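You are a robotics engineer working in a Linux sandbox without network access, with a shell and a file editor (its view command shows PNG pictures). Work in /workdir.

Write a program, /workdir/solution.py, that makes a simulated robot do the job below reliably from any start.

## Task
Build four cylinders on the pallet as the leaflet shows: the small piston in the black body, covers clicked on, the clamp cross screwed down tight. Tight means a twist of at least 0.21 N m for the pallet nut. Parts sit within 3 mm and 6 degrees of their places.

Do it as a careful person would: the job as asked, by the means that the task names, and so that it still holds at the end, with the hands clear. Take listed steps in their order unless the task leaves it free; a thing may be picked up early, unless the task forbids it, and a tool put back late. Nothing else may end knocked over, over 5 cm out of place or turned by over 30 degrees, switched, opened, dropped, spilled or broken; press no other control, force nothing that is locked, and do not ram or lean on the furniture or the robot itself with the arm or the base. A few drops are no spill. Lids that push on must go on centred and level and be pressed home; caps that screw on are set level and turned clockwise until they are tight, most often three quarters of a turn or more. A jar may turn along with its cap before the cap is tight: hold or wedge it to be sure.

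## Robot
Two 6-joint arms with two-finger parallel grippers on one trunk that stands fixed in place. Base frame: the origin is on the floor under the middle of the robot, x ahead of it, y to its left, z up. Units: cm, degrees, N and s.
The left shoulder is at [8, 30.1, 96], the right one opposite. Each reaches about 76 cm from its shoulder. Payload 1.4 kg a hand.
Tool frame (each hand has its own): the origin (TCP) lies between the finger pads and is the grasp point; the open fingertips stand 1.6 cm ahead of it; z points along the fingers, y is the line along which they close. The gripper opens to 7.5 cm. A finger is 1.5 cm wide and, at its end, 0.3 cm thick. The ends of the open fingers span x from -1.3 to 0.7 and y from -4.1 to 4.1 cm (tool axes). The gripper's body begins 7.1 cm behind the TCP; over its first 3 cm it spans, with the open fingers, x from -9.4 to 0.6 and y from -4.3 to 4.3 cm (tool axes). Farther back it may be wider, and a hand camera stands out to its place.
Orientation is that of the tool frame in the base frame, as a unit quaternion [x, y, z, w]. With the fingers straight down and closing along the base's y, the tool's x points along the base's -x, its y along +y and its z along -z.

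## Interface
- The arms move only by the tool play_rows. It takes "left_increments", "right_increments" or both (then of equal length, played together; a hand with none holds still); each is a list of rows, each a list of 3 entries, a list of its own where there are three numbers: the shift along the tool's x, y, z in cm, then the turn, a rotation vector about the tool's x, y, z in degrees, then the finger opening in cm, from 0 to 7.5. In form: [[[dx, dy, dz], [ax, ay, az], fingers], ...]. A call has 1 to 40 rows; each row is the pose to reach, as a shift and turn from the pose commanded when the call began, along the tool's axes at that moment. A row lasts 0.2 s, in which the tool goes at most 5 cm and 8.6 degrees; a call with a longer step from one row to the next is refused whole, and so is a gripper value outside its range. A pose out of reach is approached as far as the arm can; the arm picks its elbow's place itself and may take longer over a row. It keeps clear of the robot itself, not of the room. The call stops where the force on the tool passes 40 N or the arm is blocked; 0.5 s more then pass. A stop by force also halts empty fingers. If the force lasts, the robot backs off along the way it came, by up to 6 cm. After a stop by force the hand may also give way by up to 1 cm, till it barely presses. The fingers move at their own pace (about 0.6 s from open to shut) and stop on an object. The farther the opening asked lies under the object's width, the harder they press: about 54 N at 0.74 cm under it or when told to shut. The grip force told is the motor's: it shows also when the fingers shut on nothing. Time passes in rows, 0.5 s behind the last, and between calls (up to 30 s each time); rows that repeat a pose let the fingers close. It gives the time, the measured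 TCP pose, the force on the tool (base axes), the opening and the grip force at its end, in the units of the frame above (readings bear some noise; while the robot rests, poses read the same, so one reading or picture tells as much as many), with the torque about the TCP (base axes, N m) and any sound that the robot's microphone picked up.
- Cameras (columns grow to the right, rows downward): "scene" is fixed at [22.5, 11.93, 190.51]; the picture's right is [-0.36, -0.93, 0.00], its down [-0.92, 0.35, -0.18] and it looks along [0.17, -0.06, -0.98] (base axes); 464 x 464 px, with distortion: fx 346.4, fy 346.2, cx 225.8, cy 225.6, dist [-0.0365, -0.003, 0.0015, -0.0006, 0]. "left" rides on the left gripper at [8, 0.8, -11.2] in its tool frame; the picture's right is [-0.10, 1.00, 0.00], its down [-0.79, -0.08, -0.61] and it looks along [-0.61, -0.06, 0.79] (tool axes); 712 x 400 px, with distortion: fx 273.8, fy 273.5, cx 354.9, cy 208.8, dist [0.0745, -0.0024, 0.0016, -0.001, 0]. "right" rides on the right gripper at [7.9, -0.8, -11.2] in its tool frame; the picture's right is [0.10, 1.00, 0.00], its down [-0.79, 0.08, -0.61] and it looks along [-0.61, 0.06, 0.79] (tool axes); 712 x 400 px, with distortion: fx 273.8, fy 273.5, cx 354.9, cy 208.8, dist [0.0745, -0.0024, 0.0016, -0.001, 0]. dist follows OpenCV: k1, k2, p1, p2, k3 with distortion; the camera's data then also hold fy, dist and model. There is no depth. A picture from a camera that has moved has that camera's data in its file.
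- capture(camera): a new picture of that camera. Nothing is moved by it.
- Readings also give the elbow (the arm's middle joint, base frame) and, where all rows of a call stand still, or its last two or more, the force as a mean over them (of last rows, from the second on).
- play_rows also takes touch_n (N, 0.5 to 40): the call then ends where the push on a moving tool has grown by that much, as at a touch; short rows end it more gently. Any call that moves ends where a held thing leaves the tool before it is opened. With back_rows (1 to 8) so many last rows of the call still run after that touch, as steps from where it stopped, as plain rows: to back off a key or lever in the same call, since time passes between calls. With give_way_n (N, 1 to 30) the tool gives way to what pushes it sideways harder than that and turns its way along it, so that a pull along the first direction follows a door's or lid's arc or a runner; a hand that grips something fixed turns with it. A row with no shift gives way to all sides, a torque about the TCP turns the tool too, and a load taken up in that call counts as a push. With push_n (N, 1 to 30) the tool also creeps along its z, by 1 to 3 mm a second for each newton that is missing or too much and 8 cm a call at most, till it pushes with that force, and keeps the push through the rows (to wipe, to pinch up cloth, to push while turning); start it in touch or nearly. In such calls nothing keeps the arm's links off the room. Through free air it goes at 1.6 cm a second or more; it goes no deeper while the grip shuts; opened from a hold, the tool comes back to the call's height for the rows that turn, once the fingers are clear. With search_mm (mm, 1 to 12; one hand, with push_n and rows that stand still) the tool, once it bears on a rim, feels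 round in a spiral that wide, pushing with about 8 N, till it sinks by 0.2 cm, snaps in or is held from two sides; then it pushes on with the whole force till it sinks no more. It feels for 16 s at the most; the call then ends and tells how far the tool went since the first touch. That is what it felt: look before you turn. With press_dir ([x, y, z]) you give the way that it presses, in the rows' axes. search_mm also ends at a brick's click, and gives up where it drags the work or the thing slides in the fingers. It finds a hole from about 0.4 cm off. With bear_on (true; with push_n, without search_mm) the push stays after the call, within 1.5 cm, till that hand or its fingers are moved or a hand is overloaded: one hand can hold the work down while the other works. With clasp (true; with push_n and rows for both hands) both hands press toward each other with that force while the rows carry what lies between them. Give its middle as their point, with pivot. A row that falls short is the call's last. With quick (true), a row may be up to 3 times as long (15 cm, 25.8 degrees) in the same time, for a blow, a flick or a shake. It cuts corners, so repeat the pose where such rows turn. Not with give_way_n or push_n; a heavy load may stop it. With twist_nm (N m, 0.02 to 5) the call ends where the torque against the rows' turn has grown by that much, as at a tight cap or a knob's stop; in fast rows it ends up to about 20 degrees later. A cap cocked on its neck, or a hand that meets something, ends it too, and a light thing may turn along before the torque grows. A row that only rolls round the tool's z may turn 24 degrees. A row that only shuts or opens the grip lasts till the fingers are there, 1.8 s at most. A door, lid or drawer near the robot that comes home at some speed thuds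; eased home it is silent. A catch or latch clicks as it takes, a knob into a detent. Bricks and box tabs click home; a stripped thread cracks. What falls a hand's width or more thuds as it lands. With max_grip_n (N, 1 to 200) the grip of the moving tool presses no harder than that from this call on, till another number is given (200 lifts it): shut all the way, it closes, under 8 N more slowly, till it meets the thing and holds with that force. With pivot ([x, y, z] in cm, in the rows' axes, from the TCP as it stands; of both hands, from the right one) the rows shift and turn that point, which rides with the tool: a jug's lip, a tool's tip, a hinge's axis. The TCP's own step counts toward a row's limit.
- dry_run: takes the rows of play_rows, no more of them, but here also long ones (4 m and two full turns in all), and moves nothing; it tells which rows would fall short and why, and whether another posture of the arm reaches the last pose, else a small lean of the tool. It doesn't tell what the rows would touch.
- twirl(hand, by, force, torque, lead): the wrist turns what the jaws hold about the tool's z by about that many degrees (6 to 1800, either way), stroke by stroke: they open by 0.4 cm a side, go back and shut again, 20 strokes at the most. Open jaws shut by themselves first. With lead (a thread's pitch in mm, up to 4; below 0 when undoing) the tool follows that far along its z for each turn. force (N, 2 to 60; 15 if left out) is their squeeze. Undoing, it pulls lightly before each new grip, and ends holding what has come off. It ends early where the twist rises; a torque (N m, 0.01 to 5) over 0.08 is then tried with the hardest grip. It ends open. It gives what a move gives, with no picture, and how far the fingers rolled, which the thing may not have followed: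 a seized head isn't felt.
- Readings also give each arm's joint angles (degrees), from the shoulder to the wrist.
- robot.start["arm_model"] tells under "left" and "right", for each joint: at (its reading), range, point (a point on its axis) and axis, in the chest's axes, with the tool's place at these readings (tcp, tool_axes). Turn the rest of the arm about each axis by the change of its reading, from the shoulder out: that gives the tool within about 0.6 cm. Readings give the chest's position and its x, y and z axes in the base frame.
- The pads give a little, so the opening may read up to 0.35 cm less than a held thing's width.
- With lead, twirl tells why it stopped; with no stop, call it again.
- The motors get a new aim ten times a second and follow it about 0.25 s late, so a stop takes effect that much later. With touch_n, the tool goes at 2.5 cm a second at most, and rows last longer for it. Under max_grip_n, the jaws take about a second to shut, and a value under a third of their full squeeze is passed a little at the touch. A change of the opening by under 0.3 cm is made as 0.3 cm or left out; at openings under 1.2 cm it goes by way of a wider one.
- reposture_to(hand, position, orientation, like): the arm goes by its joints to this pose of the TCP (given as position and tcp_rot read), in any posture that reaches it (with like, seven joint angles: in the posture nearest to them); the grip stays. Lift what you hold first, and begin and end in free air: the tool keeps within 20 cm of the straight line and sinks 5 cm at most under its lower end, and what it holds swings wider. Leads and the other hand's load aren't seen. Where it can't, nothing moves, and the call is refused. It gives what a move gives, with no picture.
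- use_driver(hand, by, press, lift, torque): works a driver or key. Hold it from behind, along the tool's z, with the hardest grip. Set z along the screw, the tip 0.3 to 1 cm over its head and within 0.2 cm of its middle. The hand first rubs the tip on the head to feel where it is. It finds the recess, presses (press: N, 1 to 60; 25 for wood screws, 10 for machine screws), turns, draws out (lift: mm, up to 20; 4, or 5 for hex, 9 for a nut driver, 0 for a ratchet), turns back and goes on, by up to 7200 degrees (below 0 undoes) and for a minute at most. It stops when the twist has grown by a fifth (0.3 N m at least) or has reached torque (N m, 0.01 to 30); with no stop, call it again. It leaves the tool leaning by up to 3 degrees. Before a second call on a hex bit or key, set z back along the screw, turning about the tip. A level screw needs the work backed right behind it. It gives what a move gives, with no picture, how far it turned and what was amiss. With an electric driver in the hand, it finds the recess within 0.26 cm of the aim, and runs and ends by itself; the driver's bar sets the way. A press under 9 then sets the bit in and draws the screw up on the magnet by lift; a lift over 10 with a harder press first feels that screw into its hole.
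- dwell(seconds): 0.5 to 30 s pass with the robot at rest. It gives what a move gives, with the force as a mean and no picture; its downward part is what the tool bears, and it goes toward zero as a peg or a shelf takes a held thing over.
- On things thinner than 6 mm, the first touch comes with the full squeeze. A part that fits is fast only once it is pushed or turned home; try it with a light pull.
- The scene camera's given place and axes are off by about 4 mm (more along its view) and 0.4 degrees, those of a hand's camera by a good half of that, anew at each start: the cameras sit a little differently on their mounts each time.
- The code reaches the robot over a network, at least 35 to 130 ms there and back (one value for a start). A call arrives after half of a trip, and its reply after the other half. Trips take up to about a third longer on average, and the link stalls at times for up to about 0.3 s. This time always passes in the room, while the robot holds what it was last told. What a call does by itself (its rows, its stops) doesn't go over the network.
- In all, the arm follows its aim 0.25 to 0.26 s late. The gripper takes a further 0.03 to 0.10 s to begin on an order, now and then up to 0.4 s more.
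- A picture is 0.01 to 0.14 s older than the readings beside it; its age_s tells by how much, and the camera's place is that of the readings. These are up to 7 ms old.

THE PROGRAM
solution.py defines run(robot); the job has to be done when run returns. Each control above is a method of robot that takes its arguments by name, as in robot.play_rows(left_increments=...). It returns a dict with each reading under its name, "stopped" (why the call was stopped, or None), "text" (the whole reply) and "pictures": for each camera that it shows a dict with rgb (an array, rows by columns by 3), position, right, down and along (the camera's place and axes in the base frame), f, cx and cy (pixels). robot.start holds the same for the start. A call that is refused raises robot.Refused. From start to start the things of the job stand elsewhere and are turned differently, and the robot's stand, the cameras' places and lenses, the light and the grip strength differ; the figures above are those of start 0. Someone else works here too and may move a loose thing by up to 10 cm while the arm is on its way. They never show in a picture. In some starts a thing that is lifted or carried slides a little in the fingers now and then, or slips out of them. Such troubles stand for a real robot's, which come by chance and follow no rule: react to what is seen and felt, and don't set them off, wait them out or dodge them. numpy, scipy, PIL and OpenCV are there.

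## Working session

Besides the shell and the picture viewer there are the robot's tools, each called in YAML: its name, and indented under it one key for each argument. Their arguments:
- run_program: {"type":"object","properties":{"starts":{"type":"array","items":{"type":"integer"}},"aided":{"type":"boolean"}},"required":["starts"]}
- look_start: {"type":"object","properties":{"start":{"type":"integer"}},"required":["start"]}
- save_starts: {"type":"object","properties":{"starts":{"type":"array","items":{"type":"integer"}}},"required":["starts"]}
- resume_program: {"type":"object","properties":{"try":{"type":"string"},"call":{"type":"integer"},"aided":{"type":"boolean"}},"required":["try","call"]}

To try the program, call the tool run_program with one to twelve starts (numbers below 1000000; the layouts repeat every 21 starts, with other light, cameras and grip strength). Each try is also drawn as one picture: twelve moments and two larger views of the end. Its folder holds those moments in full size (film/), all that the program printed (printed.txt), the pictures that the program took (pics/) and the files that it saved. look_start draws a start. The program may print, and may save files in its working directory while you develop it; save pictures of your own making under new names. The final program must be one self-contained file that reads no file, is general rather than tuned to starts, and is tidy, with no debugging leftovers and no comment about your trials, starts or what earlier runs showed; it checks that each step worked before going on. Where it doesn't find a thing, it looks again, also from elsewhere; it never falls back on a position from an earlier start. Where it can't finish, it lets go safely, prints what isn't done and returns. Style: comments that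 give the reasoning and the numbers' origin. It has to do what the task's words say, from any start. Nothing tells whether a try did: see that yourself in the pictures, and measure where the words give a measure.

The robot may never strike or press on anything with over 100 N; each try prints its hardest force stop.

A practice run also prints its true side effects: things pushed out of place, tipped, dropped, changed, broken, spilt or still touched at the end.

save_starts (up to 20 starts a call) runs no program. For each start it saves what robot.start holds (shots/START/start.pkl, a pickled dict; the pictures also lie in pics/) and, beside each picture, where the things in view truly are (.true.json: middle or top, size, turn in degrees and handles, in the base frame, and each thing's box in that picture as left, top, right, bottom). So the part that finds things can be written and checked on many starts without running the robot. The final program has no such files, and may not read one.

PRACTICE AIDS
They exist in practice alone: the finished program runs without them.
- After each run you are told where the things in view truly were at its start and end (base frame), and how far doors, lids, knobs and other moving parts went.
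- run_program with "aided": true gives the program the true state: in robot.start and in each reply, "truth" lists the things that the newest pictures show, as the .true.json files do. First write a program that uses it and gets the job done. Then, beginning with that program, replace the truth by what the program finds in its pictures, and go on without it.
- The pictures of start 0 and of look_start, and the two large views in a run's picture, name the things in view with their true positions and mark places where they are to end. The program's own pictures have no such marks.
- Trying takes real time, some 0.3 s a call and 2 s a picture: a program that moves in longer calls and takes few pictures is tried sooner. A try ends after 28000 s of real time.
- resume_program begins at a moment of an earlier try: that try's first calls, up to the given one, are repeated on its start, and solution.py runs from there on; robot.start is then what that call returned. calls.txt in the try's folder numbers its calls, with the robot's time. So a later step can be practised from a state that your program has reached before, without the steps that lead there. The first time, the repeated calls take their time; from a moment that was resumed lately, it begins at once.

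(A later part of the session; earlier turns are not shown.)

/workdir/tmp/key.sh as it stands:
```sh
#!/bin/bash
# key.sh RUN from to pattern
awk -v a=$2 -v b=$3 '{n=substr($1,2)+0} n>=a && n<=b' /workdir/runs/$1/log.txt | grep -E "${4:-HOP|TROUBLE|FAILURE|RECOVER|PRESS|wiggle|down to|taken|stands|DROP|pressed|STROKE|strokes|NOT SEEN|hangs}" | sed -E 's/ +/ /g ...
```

```bash
cd /workdir && cat src/s65_room.py src/s70_arm.py src/s75_plan.py
```

```text
# ---------------------------------------------------------------- room for the hand

# The robot's beam, on which both arms stand: its front face and its top, with the room that dry_run asks for.
BEAM_X, BEAM_TOP = 17.4, 86.0
# The point of the pads that a part's axis runs through; for any tilt that axis leaves the pads by their lowest corner.
PAD = np.array([0.1, 0.0, 0.7])
FINGER_CORNER = np.array([FINGER_NEAR, 0.0, 1.4])


def hand_points(opening, mount):
    """Points on the hand's skin (tool frame), each with the room that it needs under it."""
    points = []
    levels = np.array(FINGER_LEVELS)[::-1]
    for z in np.r_[np.arange(1.4, -2, -0.6), np.arange(-2.6, -7.3, -0.9)]:
        far, inner, outer = [np.interp(z, levels[:, 0], levels[:, k]) for k in (1, 2, 3)]
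        for x in np.linspace(FINGER_NEAR, far, int((FINGER_NEAR - far) / 1.1) + 2):
            points += [(x, side * (opening / 2 + y), z, 0.02 + 0.1 * (1.4 - z)) for side in (1, -1) for y in (inner, outer + 0.1)]
    points += [(x, y, -6.2, 0.8) for x in (0.8, -3, -6, -9.4) for y in np.linspace(-4.4, 4.4, 9)]
    points += [(x - 4.4, y, z, 1.0) for z in (-10, -14, -18) for x, y, _ in ring(5.0, 0, 10)]
    camera = mount[:3, 3]
    points += [(*(share * camera + (1 - share) * np.array([0, 0, -11.0])), 1.5) for share in np.linspace(0.1, 0.9, 6)]
    # The camera's housing lies behind its lens; its size was felt by lowering it onto the bench.
    points += [(*spot, 0.5) for spot in carry(mount, list(itertools.product((-1.4, 0, 1.4), (-0.7, 1.2), (-2.3, -1.1, 0.2))))]
    return np.array(points)


def load_points(kind, hold):
    """The same for the underside of a part in the fingers."""
    points = np.concatenate([ring(r, 0, 8) + [x, y, 0] for x, y, r, _ in kind.columns[::1 + len(kind.columns) // 40]])
    if kind is PALLET:
        points = np.r_[points[::4], frame_points(7.9, 6.2, 0)]
    return np.c_[carry(hold, points), np.zeros(len(points))]


def columns_of(thing):
    return np.c_[carry(thing.at, thing.kind.columns * [1, 1, 0, 1] @ np.eye(4)[:, [0, 1, 3]]), thing.kind.columns[:, 2]]


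class Room:
    """For each height, the level distance from every place to the nearest thing that rises above it."""

    CELL, CORNER, SIZE = 0.2, np.array([0.0, -75.0]), (480, 780)

    def __init__(self, columns):
        columns = np.array(columns)
        tops = np.ceil(columns[:, 2] * 5 - 0.3) / 5
        self.tops = np.r_[np.unique(tops), BEAM_TOP]
        free = np.ones(self.SIZE, np.uint8)
        free[:int(BEAM_X / self.CELL)] = 0
        self.distance = np.full((len(self.tops) + 1,) + self.SIZE, 30.0, np.float32)
        for k, top in list(enumerate(self.tops))[::-1]:
            for x, y, _, r in columns[tops == top]:
                middle = np.rint(([x, y] - self.CORNER) / self.CELL * 16).astype(int)[::-1]
                cv2.circle(free, tuple(middle.tolist()), int((r / self.CELL - 0.3) * 16), 0, -1, shift=4)
            self.distance[k] = cv2.distanceTransform(free, cv2.DIST_L2, 5) * self.CELL

    def clearance(self, poses, points, extra=0.0):
        """For each pose, the least level distance of the points to things that come within their room plus extra."""
        spots = np.einsum("...ij,pj->...pi", poses[..., :3, :3], points[:, :3]) + poses[..., None, :3, 3]
        height = spots[..., 2] - points[:, 3] - extra
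        i, j = np.moveaxis(np.rint((spots[..., :2] - self.CORNER) / self.CELL).astype(int).clip(0, np.array(self.SIZE) - 1), -1, 0)
        return (self.distance[np.searchsorted(self.tops, height), i, j] * (height > TABLE_Z)).min(-1)


# ---------------------------------------------------------------- moving an arm


class Trouble(Exception):
    """A step didn't work out; the text says how."""


class Dropped(Trouble):
    pass


OUT_OF_REACH = "out of reach"
# The joints' stiffness (N m per radian), from pressing the fingertips on the bench.
STIFFNESS = np.array([80.0, 80.0, 80.0, 10.0, 10.0, 10.0])


def between(a, b, share):
    return pose(a[:3, 3] + share * (b - a)[:3, 3], a[:3, :3] @ turn(share * turn_of(inv(a) @ b)))


def rows_needed(a, b, length, angle=8.2):
    return int(max(1, np.ceil(norm((b - a)[:3, 3]) / length), np.ceil(norm(turn_of(inv(a) @ b)) / angle)))


def line(a, b, length, angle=8.2):
    count = rows_needed(a, b, length, angle)
    return [between(a, b, (k + 1) / count) for k in range(count)]


class Arm:
    """One arm.  Poses are true ones unless they are called readings; the aim is the reading last commanded."""

    def __init__(self, robot, world, name):
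        self.robot, self.world, self.name, self.side = robot, world, name, 1 if name == "left" else -1
        self.take(robot.start)
        self.aim, self.opening, self.trim, self.halted = self.reading, 7.5, np.zeros(6), False
        self.snaps = 0
        self.eye = world.add_eye(self.side, inv(self.reading) @ Picture(robot.start["pictures"][name]).read)
        self.errors = self.eye.errors

    def take(self, reply):
        def read(what):
            return np.array(reply[f"{self.name}_{what}"], float)

        self.reading = pose(read("position"), Rotation.from_quat(read("tcp_rot")).as_matrix())
        self.force, self.torque, self.width = read("contact_force"), read("wrist_torque"), float(read("gripper_width"))
        self.text = reply["text"]

    def tool(self):
        return self.errors.true(self.reading)

    def strain(self, poses):
        """For tool poses: the wrist's distance from the shoulder, and how far the joints are from their stops."""
        offsets, front, back = self.errors.parts(joints_for(self.side, self.reading)[0], self.errors.values)
        q, stretch = joints_for(self.side, inv(front) @ poses @ inv(back))
        q = q - offsets
        return stretch, np.minimum(q - JOINT_LOW, JOINT_HIGH - q).min(-1)

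    def play(self, readings, opening=None, **options):
        """Commands one reading per row.  Returns why the arm stopped early, or None."""
        self.opening = self.opening if opening is None else float(np.clip(opening, 0, 7.5))
        readings = [within_ranges(self.side, at) for at in readings]
        # A row may be 5 cm and 8.6 degrees long.
        readings = [at for a, b in zip([self.aim] + readings[:-1], readings) for at in line(a, b, 4.9, 8.5)]
        for first in range(0, len(readings), 40):
            steps = [step_of(inv(self.aim) @ at) for at in readings[first:first + 40]]
            rows = [[step[:3].tolist(), step[3:].tolist(), self.opening] for step in steps]
            try:
                reply = self.robot.play_rows(**{self.name + "_increments": rows}, **options)
            except self.robot.Refused as refusal:
                raise Trouble(f"a move was refused: {refusal}")
            self.take(reply)
            self.aim, self.eye.opening = readings[first + len(rows) - 1], self.width
            self.snaps += bool(re.search("heard.*(snap|click)", self.text))
            # A row that falls short ends the call too.
            stopped = reply["stopped"] or (OUT_OF_REACH if OUT_OF_REACH in self.text else None)
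            if stopped:
                self.aim, self.trim, self.halted = self.reading, np.zeros(6), True
            if self.eye.load and self.opening == 0 and self.width < self.eye.load.kind.width - 0.6:
                raise Dropped(f"the {self.eye.load.kind.name} left the fingers")
            if stopped:
                return stopped
        return None

    def grip(self, opening, **options):
        self.play([self.aim], opening, **options)

    def trimmed(self, reading):
        return pose(reading[:3, 3] + self.trim[:3], turn(self.trim[3:]) @ reading[:3, :3])

    def go(self, at, length=1.0, learn=1.0, opening=None, **options):
        """A straight, short move.  Friction holds each joint some 0.3 degrees off its command; what that leaves over
        (or the share of it in learn) is added to the next commands."""
        reading = self.errors.read(at)
        stopped = self.play(line(self.aim, self.trimmed(reading), length, 6.0), opening, **options)
        if not stopped:
            self.learn(reading, learn)
        return stopped

    def learn(self, reading, share):
        left_over = turn_of(reading @ inv(self.reading))
        self.trim[:3] = np.clip(self.trim[:3] + share * (reading - self.reading)[:3, 3], -1.6, 1.6)
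        self.trim[3:] = np.clip(self.trim[3:] + 0.7 * share * left_over * (abs(left_over) > 0.3), -2.5, 2.5)

    def settle(self, at, level, height, tries=4, length=0.6):
        """Goes there, and again till the tool is within level of the place and within height of its height."""
        for _ in range(tries):
            miss = (self.tool() - at)[:3, 3]
            if norm(miss[:2]) < level and abs(miss[2]) < height and norm(turn_of(inv(at) @ self.tool())) < 0.8:
                break
            if self.go(at, length):
                raise Trouble(f"the {self.name} hand met something")

    def pushing(self, at, force):
        """The command that makes the soft joints push with this force (N, base axes) while the tool is held at a pose."""
        q = joints_for(self.side, self.errors.read(at))[0]
        slopes = [(tool_for(self.side, q + 0.1 * e) - tool_for(self.side, q))[:3, 3] / 100 / np.radians(0.1) for e in np.eye(6)]
        return self.trimmed(tool_for(self.side, q + np.degrees(np.array(slopes) @ force / STIFFNESS)))

    def wiggle(self, at):
        """Presses down with 3 N and circles twice with up to 0.8 N, which frees the joints from their friction and lets
        a part find its chamfer.  A command that merely lies lower would push outward nearly as hard as down."""
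        sizes = np.r_[np.linspace(0.2, 0.8, 6), [0.8] * 8, 0.5, 0.2]
        return self.play([self.pushing(at, turn(UP * 360 / 7 * k)[:, 0] * size - UP * min(3, 1 + k)) for k, size in enumerate(sizes)])

    def rise(self, by):
        """Straight up.  A stop leaves the robot's own command known to a centimetre only; in free air the tool shows it."""
        self.go(self.within_reach(moved(self.tool(), UP * by)), 0.9, learn=0)
        if self.halted:
            self.aim, self.halted = self.reading, False

    def within_reach(self, at, stretch=51.1):
        """The pose, drawn toward the shoulder if need be."""
        while self.strain(at)[0] > stretch:
            at = moved(at, 0.1 * unit((root_of(self.side) - at[:3, 3]) * [1, 1, 0]))
        return at

    def travel(self, goal, room, opening=None):
        """A long move through free air.  Where a row falls short, the rest of the way is planned anew."""
        for _ in range(3):
            stopped = self.play(self.route(goal, room, opening), opening)
            if stopped != OUT_OF_REACH:
                break
        if stopped:
            raise Trouble(f"the {self.name} hand was stopped on its way: {stopped}")
        if self.halted:
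            self.aim, self.halted = self.reading, False
        self.trim = np.r_[(self.aim - self.reading)[:3, 3], np.zeros(3)]

    def route(self, goal, room, opening):
        """Straight up, across by the joints as low as the things allow, and straight down to the goal."""
        start = self.tool()
        points = hand_points(max(self.width, opening or 0), self.eye.mount)
        if self.eye.load:
            points = np.r_[points, load_points(self.eye.load.kind, self.eye.hold)]
        # A part may have been moved unseen, so nothing passes lower than the tallest of them (4.6 cm) and 1 cm more.
        lowest = max(max(min(at[2, 3], 88.0), at[2, 3] + TABLE_Z + 5.6 - carry(at, points[:, :3])[:, 2].min()) for at in (start, goal))
        for height in np.arange(lowest, 104, 1.0):
            ends = [self.within_reach(moved(at, UP * max(0, height - at[2, 3]))) for at in (start, goal)]
            q0, q1 = [joints_for(self.side, self.errors.read(at))[0] for at in ends]
            across = np.array([tool_for(self.side, q0 + share * (q1 - q0)) for share in np.linspace(0, 1, 31)])
            true = np.array([self.errors.true(across[0]) @ inv(across[0]), self.errors.true(across[-1]) @ inv(across[-1])])
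            path = [between(*true, share) @ at for share, at in zip(np.linspace(0, 1, 31), across)]
            # On the move the tool strays from its command by up to a centimetre.
            if room.clearance(np.array(path), points, 1.2).min() > 1.5:
                break
        else:
            raise Trouble("there is no free way for the hand")
        # The first and the last row are short, to start and end gently.
        pace = np.cumsum([0] + [max(norm((b - a)[:3, 3]) / (3.6 if self.eye.load else 4.5), norm(turn_of(inv(a) @ b)) / 7.8)
                                for a, b in zip(across[:-1], across[1:])])
        marks = np.r_[0.4, np.linspace(0.4, pace[-1] - 0.4, int(pace[-1] + 0.2) + 1)[1:], pace[-1]] if pace[-1] > 1 else pace[-1:]
        last = self.errors.read(goal)
        up = line(self.aim, across[0], 2.0) if ends[0][2, 3] > start[2, 3] + 0.3 else []
        over = [tool_for(self.side, q0 + share * (q1 - q0)) for share in np.interp(marks, pace, np.linspace(0, 1, 31))]
        down = line(across[-1], last, 1.6) if ends[1][2, 3] > goal[2, 3] + 0.05 else []
        rows = up + over + down
        return rows + rows[-1:]

    def picture(self):
        return self.robot.capture(camera=self.name)["pictures"][self.name], self.reading

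    def look(self, scatter=None):
        """A picture, taken into what is known.  If it doesn't fit, the arm may still have been swinging."""
        for attempt in range(3):
            if attempt:
                self.play([self.aim] * 4)
            if attempt == 2:
                self.world.unsettle(self.eye)
            view = self.world.open_view(self.eye, *self.picture())
            self.world.learn(view, scatter)
            if not view.astray():
                break
        return view


# ---------------------------------------------------------------- planning the grips
# Straight down, the arms reach only 49 cm, so most grips are tilted.  A part stays upright only if it is put down
# with the tilt that it was taken with.  Where no tilt suits both ends, it is put down in between and taken anew.

TILTS = np.r_[np.arange(0.0, 50, 5), np.arange(50, 69, 2)]
YAWS = np.arange(-180.0, 180, 5)
GRIP_AXES = np.array([[orient(yaw, tilt) for yaw in YAWS] for tilt in TILTS])
# One more putting down and taking up costs as much as a grip with no room to spare.
HOP_COST = 6.0
# How much wider than a part the fingers stand when they come down on it, let it go, and swing back round the nut.
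TAKE_GAP, LEAVE_GAP, SWING_GAP = 1.8, 1.0, 2.2
# A part comes to rest this far over its seat before it is lined up.
HOVER = 1.9


def tip_pose(place, axes, over=FINGER_CORNER):
    """The tool's poses, for the given axes, that have the lowest finger corner as high as place and a point over it."""
    out = np.zeros(axes.shape[:-2] + (4, 4))
    out[..., :3, :3], out[..., 3, 3] = axes, 1
    out[..., :2, 3] = place[:2] - (axes @ over)[..., :2]
    out[..., 2, 3] = place[2] - (axes @ FINGER_CORNER)[..., 2]
    return out


class Grip:
    """How a part lies between the fingers.  What is too far away for a firm grip is pinched near its top, where the
    camera clears the bench at a steeper tilt.  The straight arm (51.5 cm) may then fall short by what the fingertips
    still catch, and by the 0.4 cm to which its reach is known."""

    def __init__(self, kind, far=False):
        self.height, self.point = kind.finger_heights[far], PAD + UP * 0.35 * far
        self.stretch = 52.45 + 0.15 * kind.width if far else 50.7

    def pose(self, at, axes):
        """The tool's poses that hold a part at this pose; the axes are those for a part that stands upright."""
        return pose(at[:3, 3], leaning(at)) @ tip_pose(UP * self.height, axes, self.point)


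class Hop:
    """One carrying of a part: the arm, its grip, the tool's axes where it takes the part, and the part's pose at the end."""

    def __init__(self, cost, thing, arm, grip, axes, goal, last):
        self.cost, self.thing, self.arm, self.grip, self.axes, self.goal, self.last = cost, thing, arm, grip, axes, goal, last


def cheapest(hops):
    return min((hop for hop in hops if hop and np.isfinite(hop.cost)), key=lambda hop: hop.cost, default=None)


def pose_costs(arm, poses, room, opening, rise, askew=0.0, stretch_liked=48.0, stretch_most=50.7):
    """What the poses for all tilts and yaws cost at one place, from which the hand also has to rise; infinite where
    they can't be taken.  The yaw liked best is askew from the arm's own bearing."""
    stretch, spare = arm.strain(poses)
    above = arm.strain(poses + pose(UP * rise) - np.eye(4))[0]
    can = (stretch < stretch_most) & (above < stretch_most + 0.5) & (spare > 4)
    gap = np.zeros(can.shape)
    gap[can] = room.clearance(poses[can], hand_points(opening, arm.eye.mount))
    out = poses[0, :, :3, 3].mean(0) - root_of(arm.side)
    off = wrap(YAWS - np.degrees(np.arctan2(out[1], out[0])) - askew)
    cost = (((TILTS[:, None] - 22) / 25) ** 2 + (off / 70) ** 2 + (np.maximum(stretch - stretch_liked, 0) / 2) ** 2
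            + (np.maximum(1.5 - gap, 0) / 0.5) ** 2 + (np.maximum(14 - spare, 0) / 10) ** 2)
    return np.where(can & (gap > 0.3), cost, np.inf)


def join(take, leave):
    """For each turn of the part (in steps of YAWS from 0): the cost of the best pair of grips, its tilt and first yaw."""
    count = len(YAWS)
    later = (np.arange(count)[:, None] + np.arange(count)) % count
    both = (take[:, None, :] + leave[:, later]).transpose(1, 0, 2).reshape(count, -1)
    return both.min(1), *np.unravel_index(both.argmin(1), take.shape)


def free_turns(kind, needed):
    """For each turn as in join: nothing where it is the needed one, and else an infinite cost."""
    return np.where(abs(wrap(YAWS + 180 - needed, kind.period)) <= 2.5, 0, np.inf) if kind.period else np.zeros(len(YAWS))


class Planner:
    def __init__(self, world, arms):
        self.world, self.arms = world, arms

    def room(self, without=(), axis=None):
        """The room between the standing things.  What stands on the given axis belongs between the fingers."""
        columns = np.concatenate([columns_of(t) for t in self.world.standing() if t not in without])
        return Room(columns if axis is None else columns[norm(columns[:, :2] - axis[:2], axis=1) > 0.4])

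    def room_round(self, thing, without=()):
        """The room for the hand that takes the thing."""
        own = columns_of(thing)[norm(thing.kind.columns[:, :2], axis=1) > 0.4]
        return Room(np.concatenate([own] + [columns_of(t) for t in self.world.standing() if t is not thing and t not in without]))

    def final_room(self):
        """The room beside the finished work."""
        base = self.world.all_of(BASE)[0]
        stacks = carry(base.at, [(x, y, 6.8) for (x, y), _ in NESTS])
        return Room(np.r_[columns_of(base), columns_of(Thing(PALLET, moved(base.at, UP * BASE_TOP), None)), np.c_[stacks, [2.0] * 4]])

    def costs(self, kind, at, room, gap=TAKE_GAP, rise=4.5, askew=0, far=False):
        """For each arm, what its grips on a part at this pose cost."""
        grip = Grip(kind, far)
        poses = grip.pose(at, GRIP_AXES)
        return {arm: pose_costs(arm, poses, room, kind.width + gap, rise, askew, stretch_most=grip.stretch) for arm in self.arms}

    def least_cost(self, kind, at, room, far=False):
        return min(costs.min() for costs in self.costs(kind, at, room, far=far).values())

    def spots(self, thing, room, liked, apart=5.0, count=6):
        """A few free places on the bench near the liked one, each with the cost of the turns (as in join): infinite where
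        the thing doesn't fit."""
        world, kind = self.world, thing.kind
        # What the thing covers now is bench too.
        covered = [norm(world.cells - c[:2], axis=-1) < c[3] + 2.0 for c in columns_of(thing)]
        bare = cv2.morphologyEx((world.bare | np.any(covered, 0)).astype(np.uint8), cv2.MORPH_CLOSE, np.ones((3, 3)))
        inside = cv2.distanceTransform(np.pad(bare, 1), cv2.DIST_L2, 5)[1:-1, 1:-1]
        places = world.cells[inside > (6.5 if kind is PALLET else kind.radius + 1.5)]
        points = load_points(kind, np.eye(4)) + [0, 0, 0.05, 0]
        yaws = yaw_of(thing.at) + YAWS + 180 if kind.period else np.zeros(1)
        places = places[np.argsort(norm(places - liked, axis=1))]
        found = []
        while len(places) and len(found) < count:
            poses = np.array([upright(*places[0], TABLE_Z, yaw) for yaw in yaws])
            cells = np.rint(np.array([carry(at, points[:, :3])[:, :2] for at in poses]) - world.cells[0, 0]).astype(int)
            cells = cells.clip(0, np.array(bare.shape) - 1)
            fits = (room.clearance(poses, points) > (1.0 if kind.period else 2.2)) & bare[cells[..., 0], cells[..., 1]].all(1)
            if fits.any():
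                found.append((pose(poses[0, :3, 3]), np.where(np.broadcast_to(fits, YAWS.shape), 0, np.inf)))
            places = places[norm(places - places[0], axis=1) > (apart if fits.any() else 1.5)]
        return found

    def hop(self, thing, takes, leaves, rest, goal, last=False, far=False):
        """The cheapest hop to the goal's place, where rest is the cost from each turn on."""
        hops, grip = [], Grip(thing.kind, far)
        for arm in self.arms:
            cost, tilt, yaw = join(takes[arm], leaves[arm])
            k = (cost + rest).argmin()
            hops.append(Hop((cost + rest)[k], thing, arm, grip, GRIP_AXES[tilt[k], yaw[k]],
                            upright(*goal[:3, 3], yaw_of(leaning(thing.at).T @ thing.at[:3, :3]) + YAWS[k] + 180), last))
        return cheapest(hops)

    def plan(self, thing, goal, rise, relay, askew):
        """The first hop of the cheapest way to bring the thing to its goal pose, or None."""
        kind, count = thing.kind, len(YAWS)
        right_turn = free_turns(kind, yaw_of(goal) - yaw_of(thing.at))
        takes = self.costs(kind, thing.at, self.room_round(thing), askew=askew)
        leaves = self.costs(kind, goal, self.room([thing], goal[:3, 3]), LEAVE_GAP, rise, askew)
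        hops = [self.hop(thing, takes, leaves, right_turn, goal, True)]
        if relay and not (hops[0] and hops[0].cost < HOP_COST + 2):
            room = self.room([thing])
            # The nearer the middle between the arms, the more grips there are; the pallet mostly needs room to turn.
            spots = self.spots(thing, room, [44.0, 30.0] if kind is PALLET else [38.0, np.clip(thing.at[1, 3], -8, 8)])
            grips = [self.costs(kind, at, room, askew=askew) for at, _ in spots]
            later = (np.arange(count)[:, None] + np.arange(count)) % count

            def onward(a, b, rest):
                """The cost from each turn at a, by one more hop to b, where rest is the cost from each turn on."""
                return HOP_COST + (np.min([join(a[arm], b[arm])[0] for arm in self.arms], 0) + rest[later]).min(1)

            rests = [fits + onward(a, leaves, right_turn) for a, (_, fits) in zip(grips, spots)]
            for _ in range(2 if kind.period else 1):
                rests = [fits + np.min([rest] + [onward(a, b, r) for b, r in zip(grips, rests)], 0)
                         for a, (_, fits), rest in zip(grips, spots, rests)]
            hops += [self.hop(thing, takes, grip, rest, at) for (at, _), grip, rest in zip(spots, grips, rests)]
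        return cheapest(hops)

    def aside(self, thing, keep_off=None):
        """A hop, by whatever grip, to a place on the bench from which the thing can be taken at any time, or None.
        With keep_off, that place is out of the way of a hand that takes this other thing."""
        kind, here, room, final = thing.kind, self.room_round(thing), self.room([thing]), self.final_room()
        root = min((root_of(arm.side)[:2] for arm in self.arms), key=lambda root: norm(thing.at[:2, 3] - root))
        out = thing.at[:2, 3] - root
        spots = [(at, fits + self.least_cost(kind, at, final)) for at, fits in self.spots(thing, room, root + unit(out) * min(norm(out), 54), 4.0, 16)
                 if norm((at - thing.at)[:2, 3]) > 3 and (not keep_off or norm((at - keep_off.at)[:2, 3]) > 20)]
        for far in (False, True):
            takes = self.costs(kind, thing.at, here, far=far)
            if any(np.isfinite(costs).any() for costs in takes.values()):
                hop = cheapest(self.hop(thing, takes, self.costs(kind, at, room, far=far), rest, at, far=far) for at, rest in spots)
                if hop:
                    return hop
        return None

    def make_way(self, thing):
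        """A hop that brings the thing nearer, or else one that takes a loose part out of the way to it."""
        hop = self.aside(thing)
        near = sorted((t for t in self.world.standing() if not t.placed and 0 < norm((t.at - thing.at)[:2, 3]) < 20),
                      key=lambda t: -norm((t.at - thing.at)[:2, 3]))
        for far in () if hop else (False, True):
            def reached(without):
                return np.isfinite(self.least_cost(thing.kind, thing.at, self.room_round(thing, without), far))

            if reached(near):
                for other in list(near):
                    near = near if not reached(set(near) - {other}) else [t for t in near if t is not other]
                return cheapest(self.aside(other, thing) for other in near)
        return hop

    def press_posture(self, place, opening, liked):
        """The arm and the tool's axes for pressing down at a place.  The soft wrist gives way and the robot stops unless
        it stands nearly over the fingertips, as it does at a tilt of 12 degrees."""
        poses = tip_pose(place, GRIP_AXES)
        costs = np.array([pose_costs(arm, poses, self.room(axis=place), opening, HOVER) + (arm is not liked) for arm in self.arms])
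        costs += ((TILTS[:, None] - 12) / 8) ** 2
        if not np.isfinite(costs.min()):
            raise Trouble("there is no room to press")
        which, tilt, yaw = np.unravel_index(costs.argmin(), costs.shape)
        return self.arms[which], GRIP_AXES[tilt, yaw]

    def strokes(self, place):
        """The arm, the tilt and the last and first yaw of the strokes that turn the nut: up to 120 degrees long, and well
        short of the arm's full stretch, where a small turn of the hand makes the elbow swing."""
        options = []
        for arm in self.arms:
            costs = pose_costs(arm, Grip(NUT).pose(pose(place), GRIP_AXES), self.room(axis=place), NUT.width + SWING_GAP, 3.0, 0, 46.5)
            for count in (25, 21, 17, 13, 9, 5):
                worst = np.lib.stride_tricks.sliding_window_view(costs, count, axis=1).max(-1)
                row, column = np.unravel_index(worst.argmin(), worst.shape)
                options.append((worst.min() + 50 / count, arm, TILTS[row], YAWS[column], YAWS[column + count - 1]))
        cost, *best = min(options, key=lambda option: option[0])
        if not np.isfinite(cost):
            raise Trouble("there is no room to turn the nut")
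        return best
```

```bash
cd /workdir && tmp/key.sh 016_start31 0 1000 "HOP|TROUBLE|FAILURE|RECOVER|PRESS|wiggle|down to|taken|stands|DROP|pressed|NOT SEEN|hold|m4|looked" 170 | head -90; ls runs/016_start31; cat dev_tail.py | head -120
```

```text
[28 32] HOP pallet [72.12 33.04] left cost 2.7 tilt 50 yaw 10 deep .7 [57.64 -3.26 75.] True
[39 50] taken pallet width 1.54 off [.16 .08 .84]
[41 51] hold share .93/638 surprise .8 loose [-.04 -.02 .01 .17 -.15 .03] used [-.03 -.01 .01 .15 -.13 .03]
[43 56] hold share .88/636 surprise .8 loose [-.04 -.02 .01 .13 -.15 .02] used [-.03 -.01 .01 .11 -.13 .02]
[43 56] looked for ['cover', 'large piston'] new []
[46 59] hold share .87/685 surprise 2.0 loose [-.09 -.05 .01 -.33 .73 -.04] used [-.09 -.04 .01 -.33 .71 -.04]
[46 59] looked for ['cover', 'large piston'] new []
[48 63] m4 [.14 1.37 -.58]
[50 64] hold share .83/677 surprise 4.1 loose [-.13 -.06 .01 -.56 1.22 -.03] used [-.12 -.06 .01 -.56 1.19 -.03]
[50 64] looked for ['cover', 'large piston'] new []
[53 69] hold share .82/611 surprise 4.2 loose [-.13 -.06 .01 -.58 1.24 -.04] used [-.12 -.06 .01 -.57 1.2 -.03]
[53 69] looked for ['cover', 'large piston'] new []
[55 72] m4 [-.03 1.43 -.51]
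[57 74] hold share .82/672 surprise 5.3 loose [-.14 -.07 .01 -.69 1.45 -.08] used [-.13 -.06 .01 -.68 1.41 -.08]
[57 74] looked for ['cover', 'large piston'] new []
[60 78] hold share .85/671 surprise 5.4 loose [-.14 -.07 0. -.74 1.5 -.1] used [-.13 -.06 0. -.72 1.46 -.1]
[60 78] looked for ['cover', 'large piston'] new []
[62 82] m4 [-.23 1.47 -.51]
[63 83] down to 1.90 [-.07 1.44 .22]
[64 84] down to 1.0 [.13 1.38 1.]
[64 84] wiggle .9975233548568525
[66 90] down to 1.0 [.77 1.3 .91]
[67 90] looked for ['cover', 'large piston'] new []
[67 90] wiggle 1.0189803263138089
[69 97] down to 1.0 [.84 1.32 .96]
[72 100] looked for ['large piston'] new []
[72 100] stands pallet [.76 1.61 .59] lean 5.4
[72 100] FAILURE there is no room to press
[75 104] looked for ['large piston'] new []
[76 104] looked for ['large piston'] new []
[78 108] looked for ['cover', 'large piston'] new [('cover', array([54.9 , 20.98]))]
[78 108] stands pallet [.63 1.91 .93] lean 7.0
[78 108] FAILURE there is no room to press
[83 114] looked for ['large piston'] new []
[84 114] looked for ['large piston'] new []
[84 114] stands pallet [.61 1.89 .96] lean 7.0
[84 114] FAILURE there is no room to press
[87 118] looked for ['large piston'] new []
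[88 118] looked for ['large piston'] new []
[88 118] stands pallet [.6 1.94 .95] lean 6.9
[88 118] FAILURE there is no room to press
[91 122] looked for ['cover', 'large piston'] new [('cover', array([65.47, 10.7]))]
[92 122] looked for ['large piston'] new []
[92 122] stands pallet [.6 1.89 .74] lean 7.1
[92 122] FAILURE there is no room to press
[95 125] looked for ['large piston'] new []
[96 125] looked for ['large piston'] new []
[96 125] stands pallet [.61 1.94 .94] lean 6.7
[96 125] FAILURE there is no room to press
[101 130] looked for ['cover', 'red body', 'large piston'] new [('cover', array([65.23, 10.76]))]
[101 130] TROUBLE there is no room to press
calls.txt
film
film.png
log.txt
look
pics
printed.txt
rec.pkl
solution.py
state


# ================================================================ development harness (not part of the final program)
import pickle as _pickle, time as _time, traceback as _tb, os as _os, sys as _sys
np.set_printoptions(suppress=True, linewidth=200, precision=2)
cv2.setNumThreads(1)
class _Rec:
    def __init__(s, robot):
        s.r, s.start, s.Refused, s.n, s.t = robot, robot.start, robot.Refused, 0, 0.0
        s.f = open('rec.pkl', 'wb'); s.put('start', {}, robot.start)
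    def put(s, name, kw, rep):
        out = dict(rep)
        out['pictures'] = {c: {**p, 'rgb': cv2.imencode('.png', p['rgb'], [cv2.IMWRITE_PNG_COMPRESSION, 1])[1]} for c, p in rep.get('pictures', {}).items()}
        _pickle.dump((name, kw, out), s.f); s.f.flush()
    def __getattr__(s, name):
        def call(**kw):
            s.n += 1
            try: rep = getattr(s.r, name)(**kw)
            except s.Refused as e:
                s.put(name, kw, {'refused': str(e)}); raise
            s.t = rep.get('t', s.t); s.put(name, kw, rep); return rep
        return call
_R = [None]; _LOG = [None]
def note(*a):
    print('[%d %.0f]' % (_R[0].n, _R[0].t), *a, file=_LOG[0] or _sys.stdout, flush=True)
_play = Arm.play
def _p(self, readings, opening=None, **o):
    try: r = _play(self, readings, opening, **o); return r
    finally:
        extra = [l for l in self.text.split('\n') if not l.startswith(('left_', 'right_', 't:', 'chest', 'left joints', 'right joints'))]
        note('   ', self.name[0], len(readings), 'rows', (self.tool()[:3, 3]), 'lag', (self.aim - self.reading)[:3, 3], 'F', self.force, 'T', self.torque, 'w', self.width, o or '', extra or '')
Arm.play = _p
_learn = World.learn
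def _l(self, view, scatter=None):
    before = view.camera() @ inv(view.eye.mount); _learn(self, view, scatter); after = view.camera() @ inv(view.eye.mount)
    note('    look', 'shift', (after - before)[:3, 3], turn_of(after @ inv(before)), ' '.join('%s%s:%.2f/%d' % ('*' if t is view.eye.load else '', t.kind.name.replace(' ', '')[:6], view.shares[t], view.counts[t]) for t in view.shares if t and view.counts[t] >= 3))
    im = (255 * (view.picture.raw / 255.) ** 0.75).astype(np.uint8)
    im = cv2.resize(im, None, fx=2, fy=2, interpolation=cv2.INTER_CUBIC)
    for f in (getattr(view, 'fit', None), getattr(view, 'load_fit', None)):
      if f is not None and f.edges is not None:
        e = f.edges; st = np.array(f.poses)[e.owner]; X = np.einsum('kij,kj->ki', st[:, :3, :3], e.own) + st[:, :3, 3]
        for uv, ok in zip(view.picture.project(X), f.found):
            cv2.circle(im, tuple(np.rint(((uv + 0.5) * 2 - 0.5) * 8).astype(int).tolist()), 6, (0, 255, 0) if ok else (255, 0, 255), -1, cv2.LINE_AA, 3)
    _os.makedirs('look', exist_ok=True); cv2.imwrite('look/%04d.jpg' % _R[0].n, im[::-1, ::-1, ::-1], [cv2.IMWRITE_JPEG_QUALITY, 85])
World.learn = _l
_KN = {k.name: k for k in KINDS}
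def _dump(job):
    w = job.world
    _os.makedirs('state', exist_ok=True)
    _pickle.dump(dict(things=[{**vars(t), 'kind': t.kind.name} for t in w.things], doubt=w.doubt, bare=w.bare, parked=[a in job.parked for a in job.arms],
        arms=[dict(aim=a.aim, opening=a.opening, mount=a.eye.mount, given=a.eye.given_mount, gain=a.eye.gain, values=a.errors.values, posture=a.errors.posture) for a in job.arms]),
        open('state/%d.pkl' % _R[0].n, 'wb'))
def _restore(robot, path):
    S = _pickle.load(open(path, 'rb')); start = robot.start
    robot.start = {**robot.dwell(seconds=0.5), 'pictures': {c: robot.capture(camera=c)['pictures'][c] for c in ('left', 'right')}}
    job = Job(robot); w = job.world; w.doubt, w.bare = S['doubt'], S['bare']
    for d in S['things']:
        t = Thing(_KN[d['kind']], d['at'], d['slot']); vars(t).update({**d, 'kind': t.kind}); w.things.append(t)
    for a, d, p in zip(job.arms, S['arms'], S['parked']):
        a.aim, a.opening, a.eye.mount, a.eye.given_mount, a.eye.gain, a.errors.values, a.errors.posture = [d[k] for k in 'aim opening mount given gain values posture'.split()]
        a.eye.opening = a.width
        if p: job.parked.add(a)
    return job
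_bring = Job.bring
def _b(self, seat):
    for t in self.world.all_of(seat.kind):
        if t.placed and norm((t.at - seat.at(0))[:2, 3]) < 1.5 and getattr(self, 'resumed', 0): seat.thing = t; return
    self.resumed = 0; _dump(self); return _bring(self, seat)
Job.bring = _b
if 'RESUME' in globals():
    def run(robot):
        job = _restore(robot, RESUME); job.resumed = 1
        (globals().get('after') or Job.finish)(job)
_run = run
def run(robot):
    _R[0] = robot if getattr(type(robot), 'replay', 0) is True else _Rec(robot)
    _LOG[0] = open('log.txt', 'w'); t0 = _time.time()
    try: _run(_R[0])
    except Exception: note(_tb.format_exc()); print("\n".join(l[:150] for l in _tb.format_exc().split("\n") if "^^" not in l)[-500:])
    print('real %.0f cpu %.0f' % (_time.time() - t0, _time.process_time()))
```

```bash
cd /workdir && cat dev.py | head -80; cat src/s55_find.py
```

```text
import json,glob,pickle,cv2
import numpy as np
from scipy.spatial.transform import Rotation as Rot
def load(i): return pickle.load(open(f'/workdir/shots/{i}/start.pkl','rb'))
def truth(i): return json.load(open(f'/workdir/shots/{i}/pics/000_scene.true.json'))['things']
def KD(p): return np.array([[p['f'],0,p['cx']],[0,p['fy'],p['cy']],[0,0,1.]]),np.array(p['dist'],float)
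def camR(p): return np.array([p['right'],p['down'],p['along']],float).T
def proj(p,X):
    K,D=KD(p); Xc=(np.atleast_2d(X)-np.array(p['position']))@camR(p)
    return cv2.projectPoints(Xc.astype(float),np.zeros(3),np.zeros(3),K,D)[0][:,0]
def ray(p,uv):
    K,D=KD(p); n=cv2.undistortPoints(np.array(uv,float).reshape(-1,1,2),K,D)[:,0]
    return np.c_[n,np.ones(len(n))]@camR(p).T
def onz(p,uv,z):
    d=ray(p,uv); o=np.array(p['position']); return o+d*((z-o[2])/d[:,2])[:,None]
def topview(p,z=74,x0=15,x1=100,y0=-60,y1=75,s=6):
    xs=np.arange(x1,x0,-1/s); ys=np.arange(y1,y0,-1/s)
    X,Y=np.meshgrid(xs,ys,indexing='ij')
    uv=proj(p,np.c_[X.ravel(),Y.ravel(),np.full(X.size,z)]).reshape(*X.shape,2).astype(np.float32)
    return cv2.remap(p['rgb'],uv[...,0],uv[...,1],cv2.INTER_CUBIC)
def pics(run):
    L=pickle.load(open(glob.glob(f'/workdir/runs/{run:03d}_*')[0]+'/log.pkl','rb'))
    return {e[1]:e[3] for e in L if e[0]=='pic'},L
def montage(ims,cols=2,name='/workdir/tmp/a.png',labels=None,flip=True,scale=1):
    ims=[np.ascontiguousarray(i[::-1,::-1] if flip else i) for i in ims]
    if scale!=1: ims=[cv2.resize(i,None,fx=scale,fy=scale,interpolation=cv2.INTER_CUBIC) for i in ims]
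    H=max(i.shape[0] for i in ims); W=max(i.shape[1] for i in ims)
    ims=[np.pad(i,((0,H-i.shape[0]),(0,W-i.shape[1]),(0,0))) for i in ims]
    if labels:
        for i,l in zip(ims,labels): cv2.putText(i,str(l),(4,16),0,0.55,(255,255,0),1,cv2.LINE_AA)
    while len(ims)%cols: ims.append(np.zeros_like(ims[0]))
    cv2.imwrite(name,np.vstack([np.hstack(ims[i:i+cols]) for i in range(0,len(ims),cols)])[:,:,::-1])
def circ(c,r,n=48):
    a=np.linspace(0,2*np.pi,n,endpoint=False); return np.array(c)+np.c_[r*np.cos(a),r*np.sin(a),0*a]
def overlay(p,T):
    im=p['rgb'].copy()
    for t in T:
        c=t['centre']; 
        if ((np.array(c)-p['position'])@p['along'])<3: continue
        if t['name'] in('cylinder pallet','clamp cross'):
            a=np.radians(t['yaw']);R=np.array([[np.cos(a),-np.sin(a)],[np.sin(a),np.cos(a)]])
            X=np.c_[np.array([[1,1],[1,-1],[-1,-1],[-1,1]])*np.array(t['size'][:2])/2@R.T+c[:2],np.full(4,74.)]
            cv2.polylines(im,[(proj(p,X)*16).astype(np.int32)],True,(0,255,0),1,cv2.LINE_AA,4)
        else:
            for z in t['foot_top_z']:
                uv=proj(p,circ([c[0],c[1],z],t['size'][0]/2))
                if abs(uv).max()<2000: cv2.polylines(im,[(uv*16).astype(np.int32)],True,(0,255,0),1,cv2.LINE_AA,4)
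    return im
def src(ns=None,upto=99):
    ns={} if ns is None else ns
    for f in sorted(glob.glob('/workdir/src/s*.py')):
        if int(f.split('/')[-1][1:3])<=upto: exec(compile(open(f).read(),f,'exec'),ns)
    return ns
def drawfit(fit,im=None,s=1,pic=None):
    e=fit.edges; pic=pic or e.picture
    im=(255*(pic.raw/255.)**0.75).astype(np.uint8) if im is None else im
    if s!=1 and im.shape[0]==pic.raw.shape[0]: im=cv2.resize(im,None,fx=s,fy=s,interpolation=cv2.INTER_CUBIC)
    if e is None: return im
    st=np.array(fit.poses)[e.owner]; X=np.einsum('kij,kj->ki',st[:,:3,:3],e.own)+st[:,:3,3]
    for uv,f,c in zip(pic.project(X),fit.found,e.change):
        col=((0,255,0) if c else (0,255,255)) if f else ((255,0,255) if c else (255,255,255))
        cv2.circle(im,tuple(np.rint(((uv+0.5)*s-0.5)*8).astype(int)),int(max(4,2.5*s)),col,-1,cv2.LINE_AA,3)
    return im
def pics2(run,start):
    L=pickle.load(open(f'/workdir/runs/{run:03d}_start{start}/log.pkl','rb'))
    return {e[1]:e[3] for e in L if e[0]=='pic'},L
class Replay:
    replay=True
    class Refused(Exception): pass
    class End(BaseException): pass
    def __init__(s,folder,upto=10**9):
        s.f=open(folder+'/rec.pkl','rb'); s.n=0; s.t=0; s.upto=upto; s.start=s.next()[2]
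    def next(s):
        try: name,kw,rep=pickle.load(s.f)
        except EOFError: raise s.End()
        for p in rep.get('pictures',{}).values(): p['rgb']=cv2.imdecode(p['rgb'],1)
        return name,kw,rep
    def __getattr__(s,name):
        def call(**kw):
            s.n+=1
# ---------------------------------------------------------------- finding parts in a picture


# The black body's wall shows a quarter of the wood's brightness, and the silver one's three quarters.
BLACK_WALL = 0.45


def colour_maps(picture):
    """For each colour name, the pixels that may be of it.  Ratios between the channels hardly change in a shadow."""
    r, g, b = np.moveaxis(cv2.GaussianBlur(picture.rgb, (0, 0), 0.5) + 4, -1, 0)
    warm, yellow, bright = np.log(r / g), np.log(g / b), (r + g + b) / (COLOUR[WOOD].sum() + 12)
    wood = (abs(warm - 0.205) < 0.1) & (abs(yellow - 0.36) < 0.13) & (bright > 0.45) & (bright < 1.45)
    plain = (abs(warm - 0.03) < 0.17) & (abs(yellow) < 0.24)
    colourless = (abs(warm - 0.08) < 0.26) & (abs(yellow - 0.05) < 0.3)
    red = (warm > 0.6) & (yellow < 0.2)
    black = (bright < 0.56) & (yellow < 0.33) & (warm > -0.25)
    brass = (yellow > 0.52) & (warm > 0.18) & (warm < 0.7)
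    maps = {"wood": wood, "white": plain & (bright > 0.85), "grey": plain & (bright > 0.3),
            "dark grey": (abs(warm + 0.04) < 0.2) & (abs(yellow + 0.06) < 0.25) & (bright > 0.25) & (bright < 1.15),
            "red": red, "orange": (warm > 0.55) & (yellow > 0.1), "blue": (warm < -0.22) & (yellow < -0.25),
            "yellow": (yellow > 0.7) & (warm < 0.5), "black": black, "brass": brass,
            "colourless": colourless, "coal": colourless & (bright < BLACK_WALL + 0.05),
            "mirror": (bright > BLACK_WALL) & (abs(warm - 0.12) < 0.2) & (abs(yellow - 0.2) < 0.3)}
    maps.update({"not " + name: ~pixels for name, pixels in maps.items()})
    maps["steel"] = ~wood & ~brass & (abs(warm - 0.12) < 0.32)
    return maps


class Search:
    """Tries each kind of part at all places of the bench top that one picture shows."""

    def __init__(self, picture, eye, solids):
        self.picture, self.eye, self.to_camera = picture, eye, inv(eye)
        self.maps = colour_maps(picture)
        # How far away the known things and the fingers are, at every third pixel.
        u, v = np.meshgrid(np.arange(1, picture.width + 1, 3), np.arange(1, picture.height + 1, 3))
        self.rays = picture.rays(np.c_[u.ravel(), v.ravel()])
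        self.known = np.full(u.shape, 1e4, np.float32)
        self.explain(solids)

    def explain(self, solids):
        depth = cast(solids, self.rays)[0].reshape(self.known.shape).astype(np.float32)
        self.known = np.minimum(self.known, cv2.erode(depth, np.ones((3, 3))))

    def test(self, places, points, colour):
        """For points of a part at each place (x, y, yaw): how many can be seen, and how many of those have the colour."""
        c, s = np.cos(places[:, 2:]), np.sin(places[:, 2:])
        spots = np.stack([places[:, :1] + c * points[:, 0] - s * points[:, 1], places[:, 1:2] + s * points[:, 0] + c * points[:, 1],
                          TABLE_Z + points[:, 2] + 0 * c], -1)
        spots = carry(self.to_camera, spots)
        pixels = self.picture.project(spots)
        seen = self.picture.inside(pixels, 1) & (spots[..., 2] > 3)
        u, v = np.moveaxis(np.rint(pixels * seen[..., None]).astype(int), -1, 0)
        seen &= self.known[v // 3, u // 3] > spots[..., 2] + 1.5
        return seen.sum(1), (seen & self.maps[colour][v, u]).sum(1)

    def places(self, kind, middle, reach):
        """Likely poses of the kind within reach of middle, the best first, with their scores."""
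        gap = np.clip(0.25 * kind.radius, 0.22, 0.5 if kind is CROSS else 0.9)
        x, y = [a.ravel() for a in np.meshgrid(*[np.arange(m - reach, m + reach, gap) for m in middle])]
        # Beyond 50 cm a spring is under 9 pixels wide, and within 18 degrees of level all things hide each other.
        away = np.hypot(x - self.eye[0, 3], y - self.eye[1, 3])
        near = (away < min(50 if kind.radius < 2.1 else 60, 3.1 * (self.eye[2, 3] - TABLE_Z))) & (np.hypot(x - middle[0], y - middle[1]) < reach)
        places = np.c_[x, y, np.arctan2(self.eye[1, 3] - y, self.eye[0, 3] - x)][near]
        colour, points = kind.probes[0]
        if kind.period:
            hub = np.r_[ring(0.9, 1.0, 4)] if kind is CROSS else ring(4.0, 0.9, 8)
            seen, right = self.test(places, hub, colour)
            places = places[(right >= 0.45 * seen) & (right >= 3)]
            yaws = np.radians(np.arange(0, min(kind.period, 180), 7.5))
            places = np.c_[np.repeat(places[:, :2], len(yaws), 0), np.tile(yaws, len(places))]
        else:
            places = places[self.test(places, points[[0, len(points) // 2]], colour)[1] > 0]
        score = np.ones(len(places))
        for colour, points in kind.probes + [("wood", kind.around)]:
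            seen, right = self.test(places, points, colour)
            share = right / np.maximum(seen, 1)
            keep = (share >= (0.75 if colour == "wood" and not kind.period else 0.65)) & (seen >= 0.5 * len(points))
            places, score = places[keep], (score * share * (seen / len(points)) ** 0.2)[keep]
        found = []
        while len(places) and len(found) < kind.count + 2:
            best = places[score.argmax()]
            close = norm(places[:, :2] - best[:2], axis=1) < 1.5 * kind.radius
            # All places that do about as well surround the true one.
            top = close & (score > 0.93 * score.max())
            found.append((upright(*places[top, :2].mean(0), TABLE_Z, np.degrees(best[2])), score.max()))
            places, score = places[~close], score[~close]
        return found

    def wood_at(self, spots, height=0.0):
        """Which of these places (x, y) show bare wood, or wood behind them if they lie higher."""
        return self.test(np.c_[spots, np.zeros(len(spots))], UP[None] * height, "wood")[1] > 0
```

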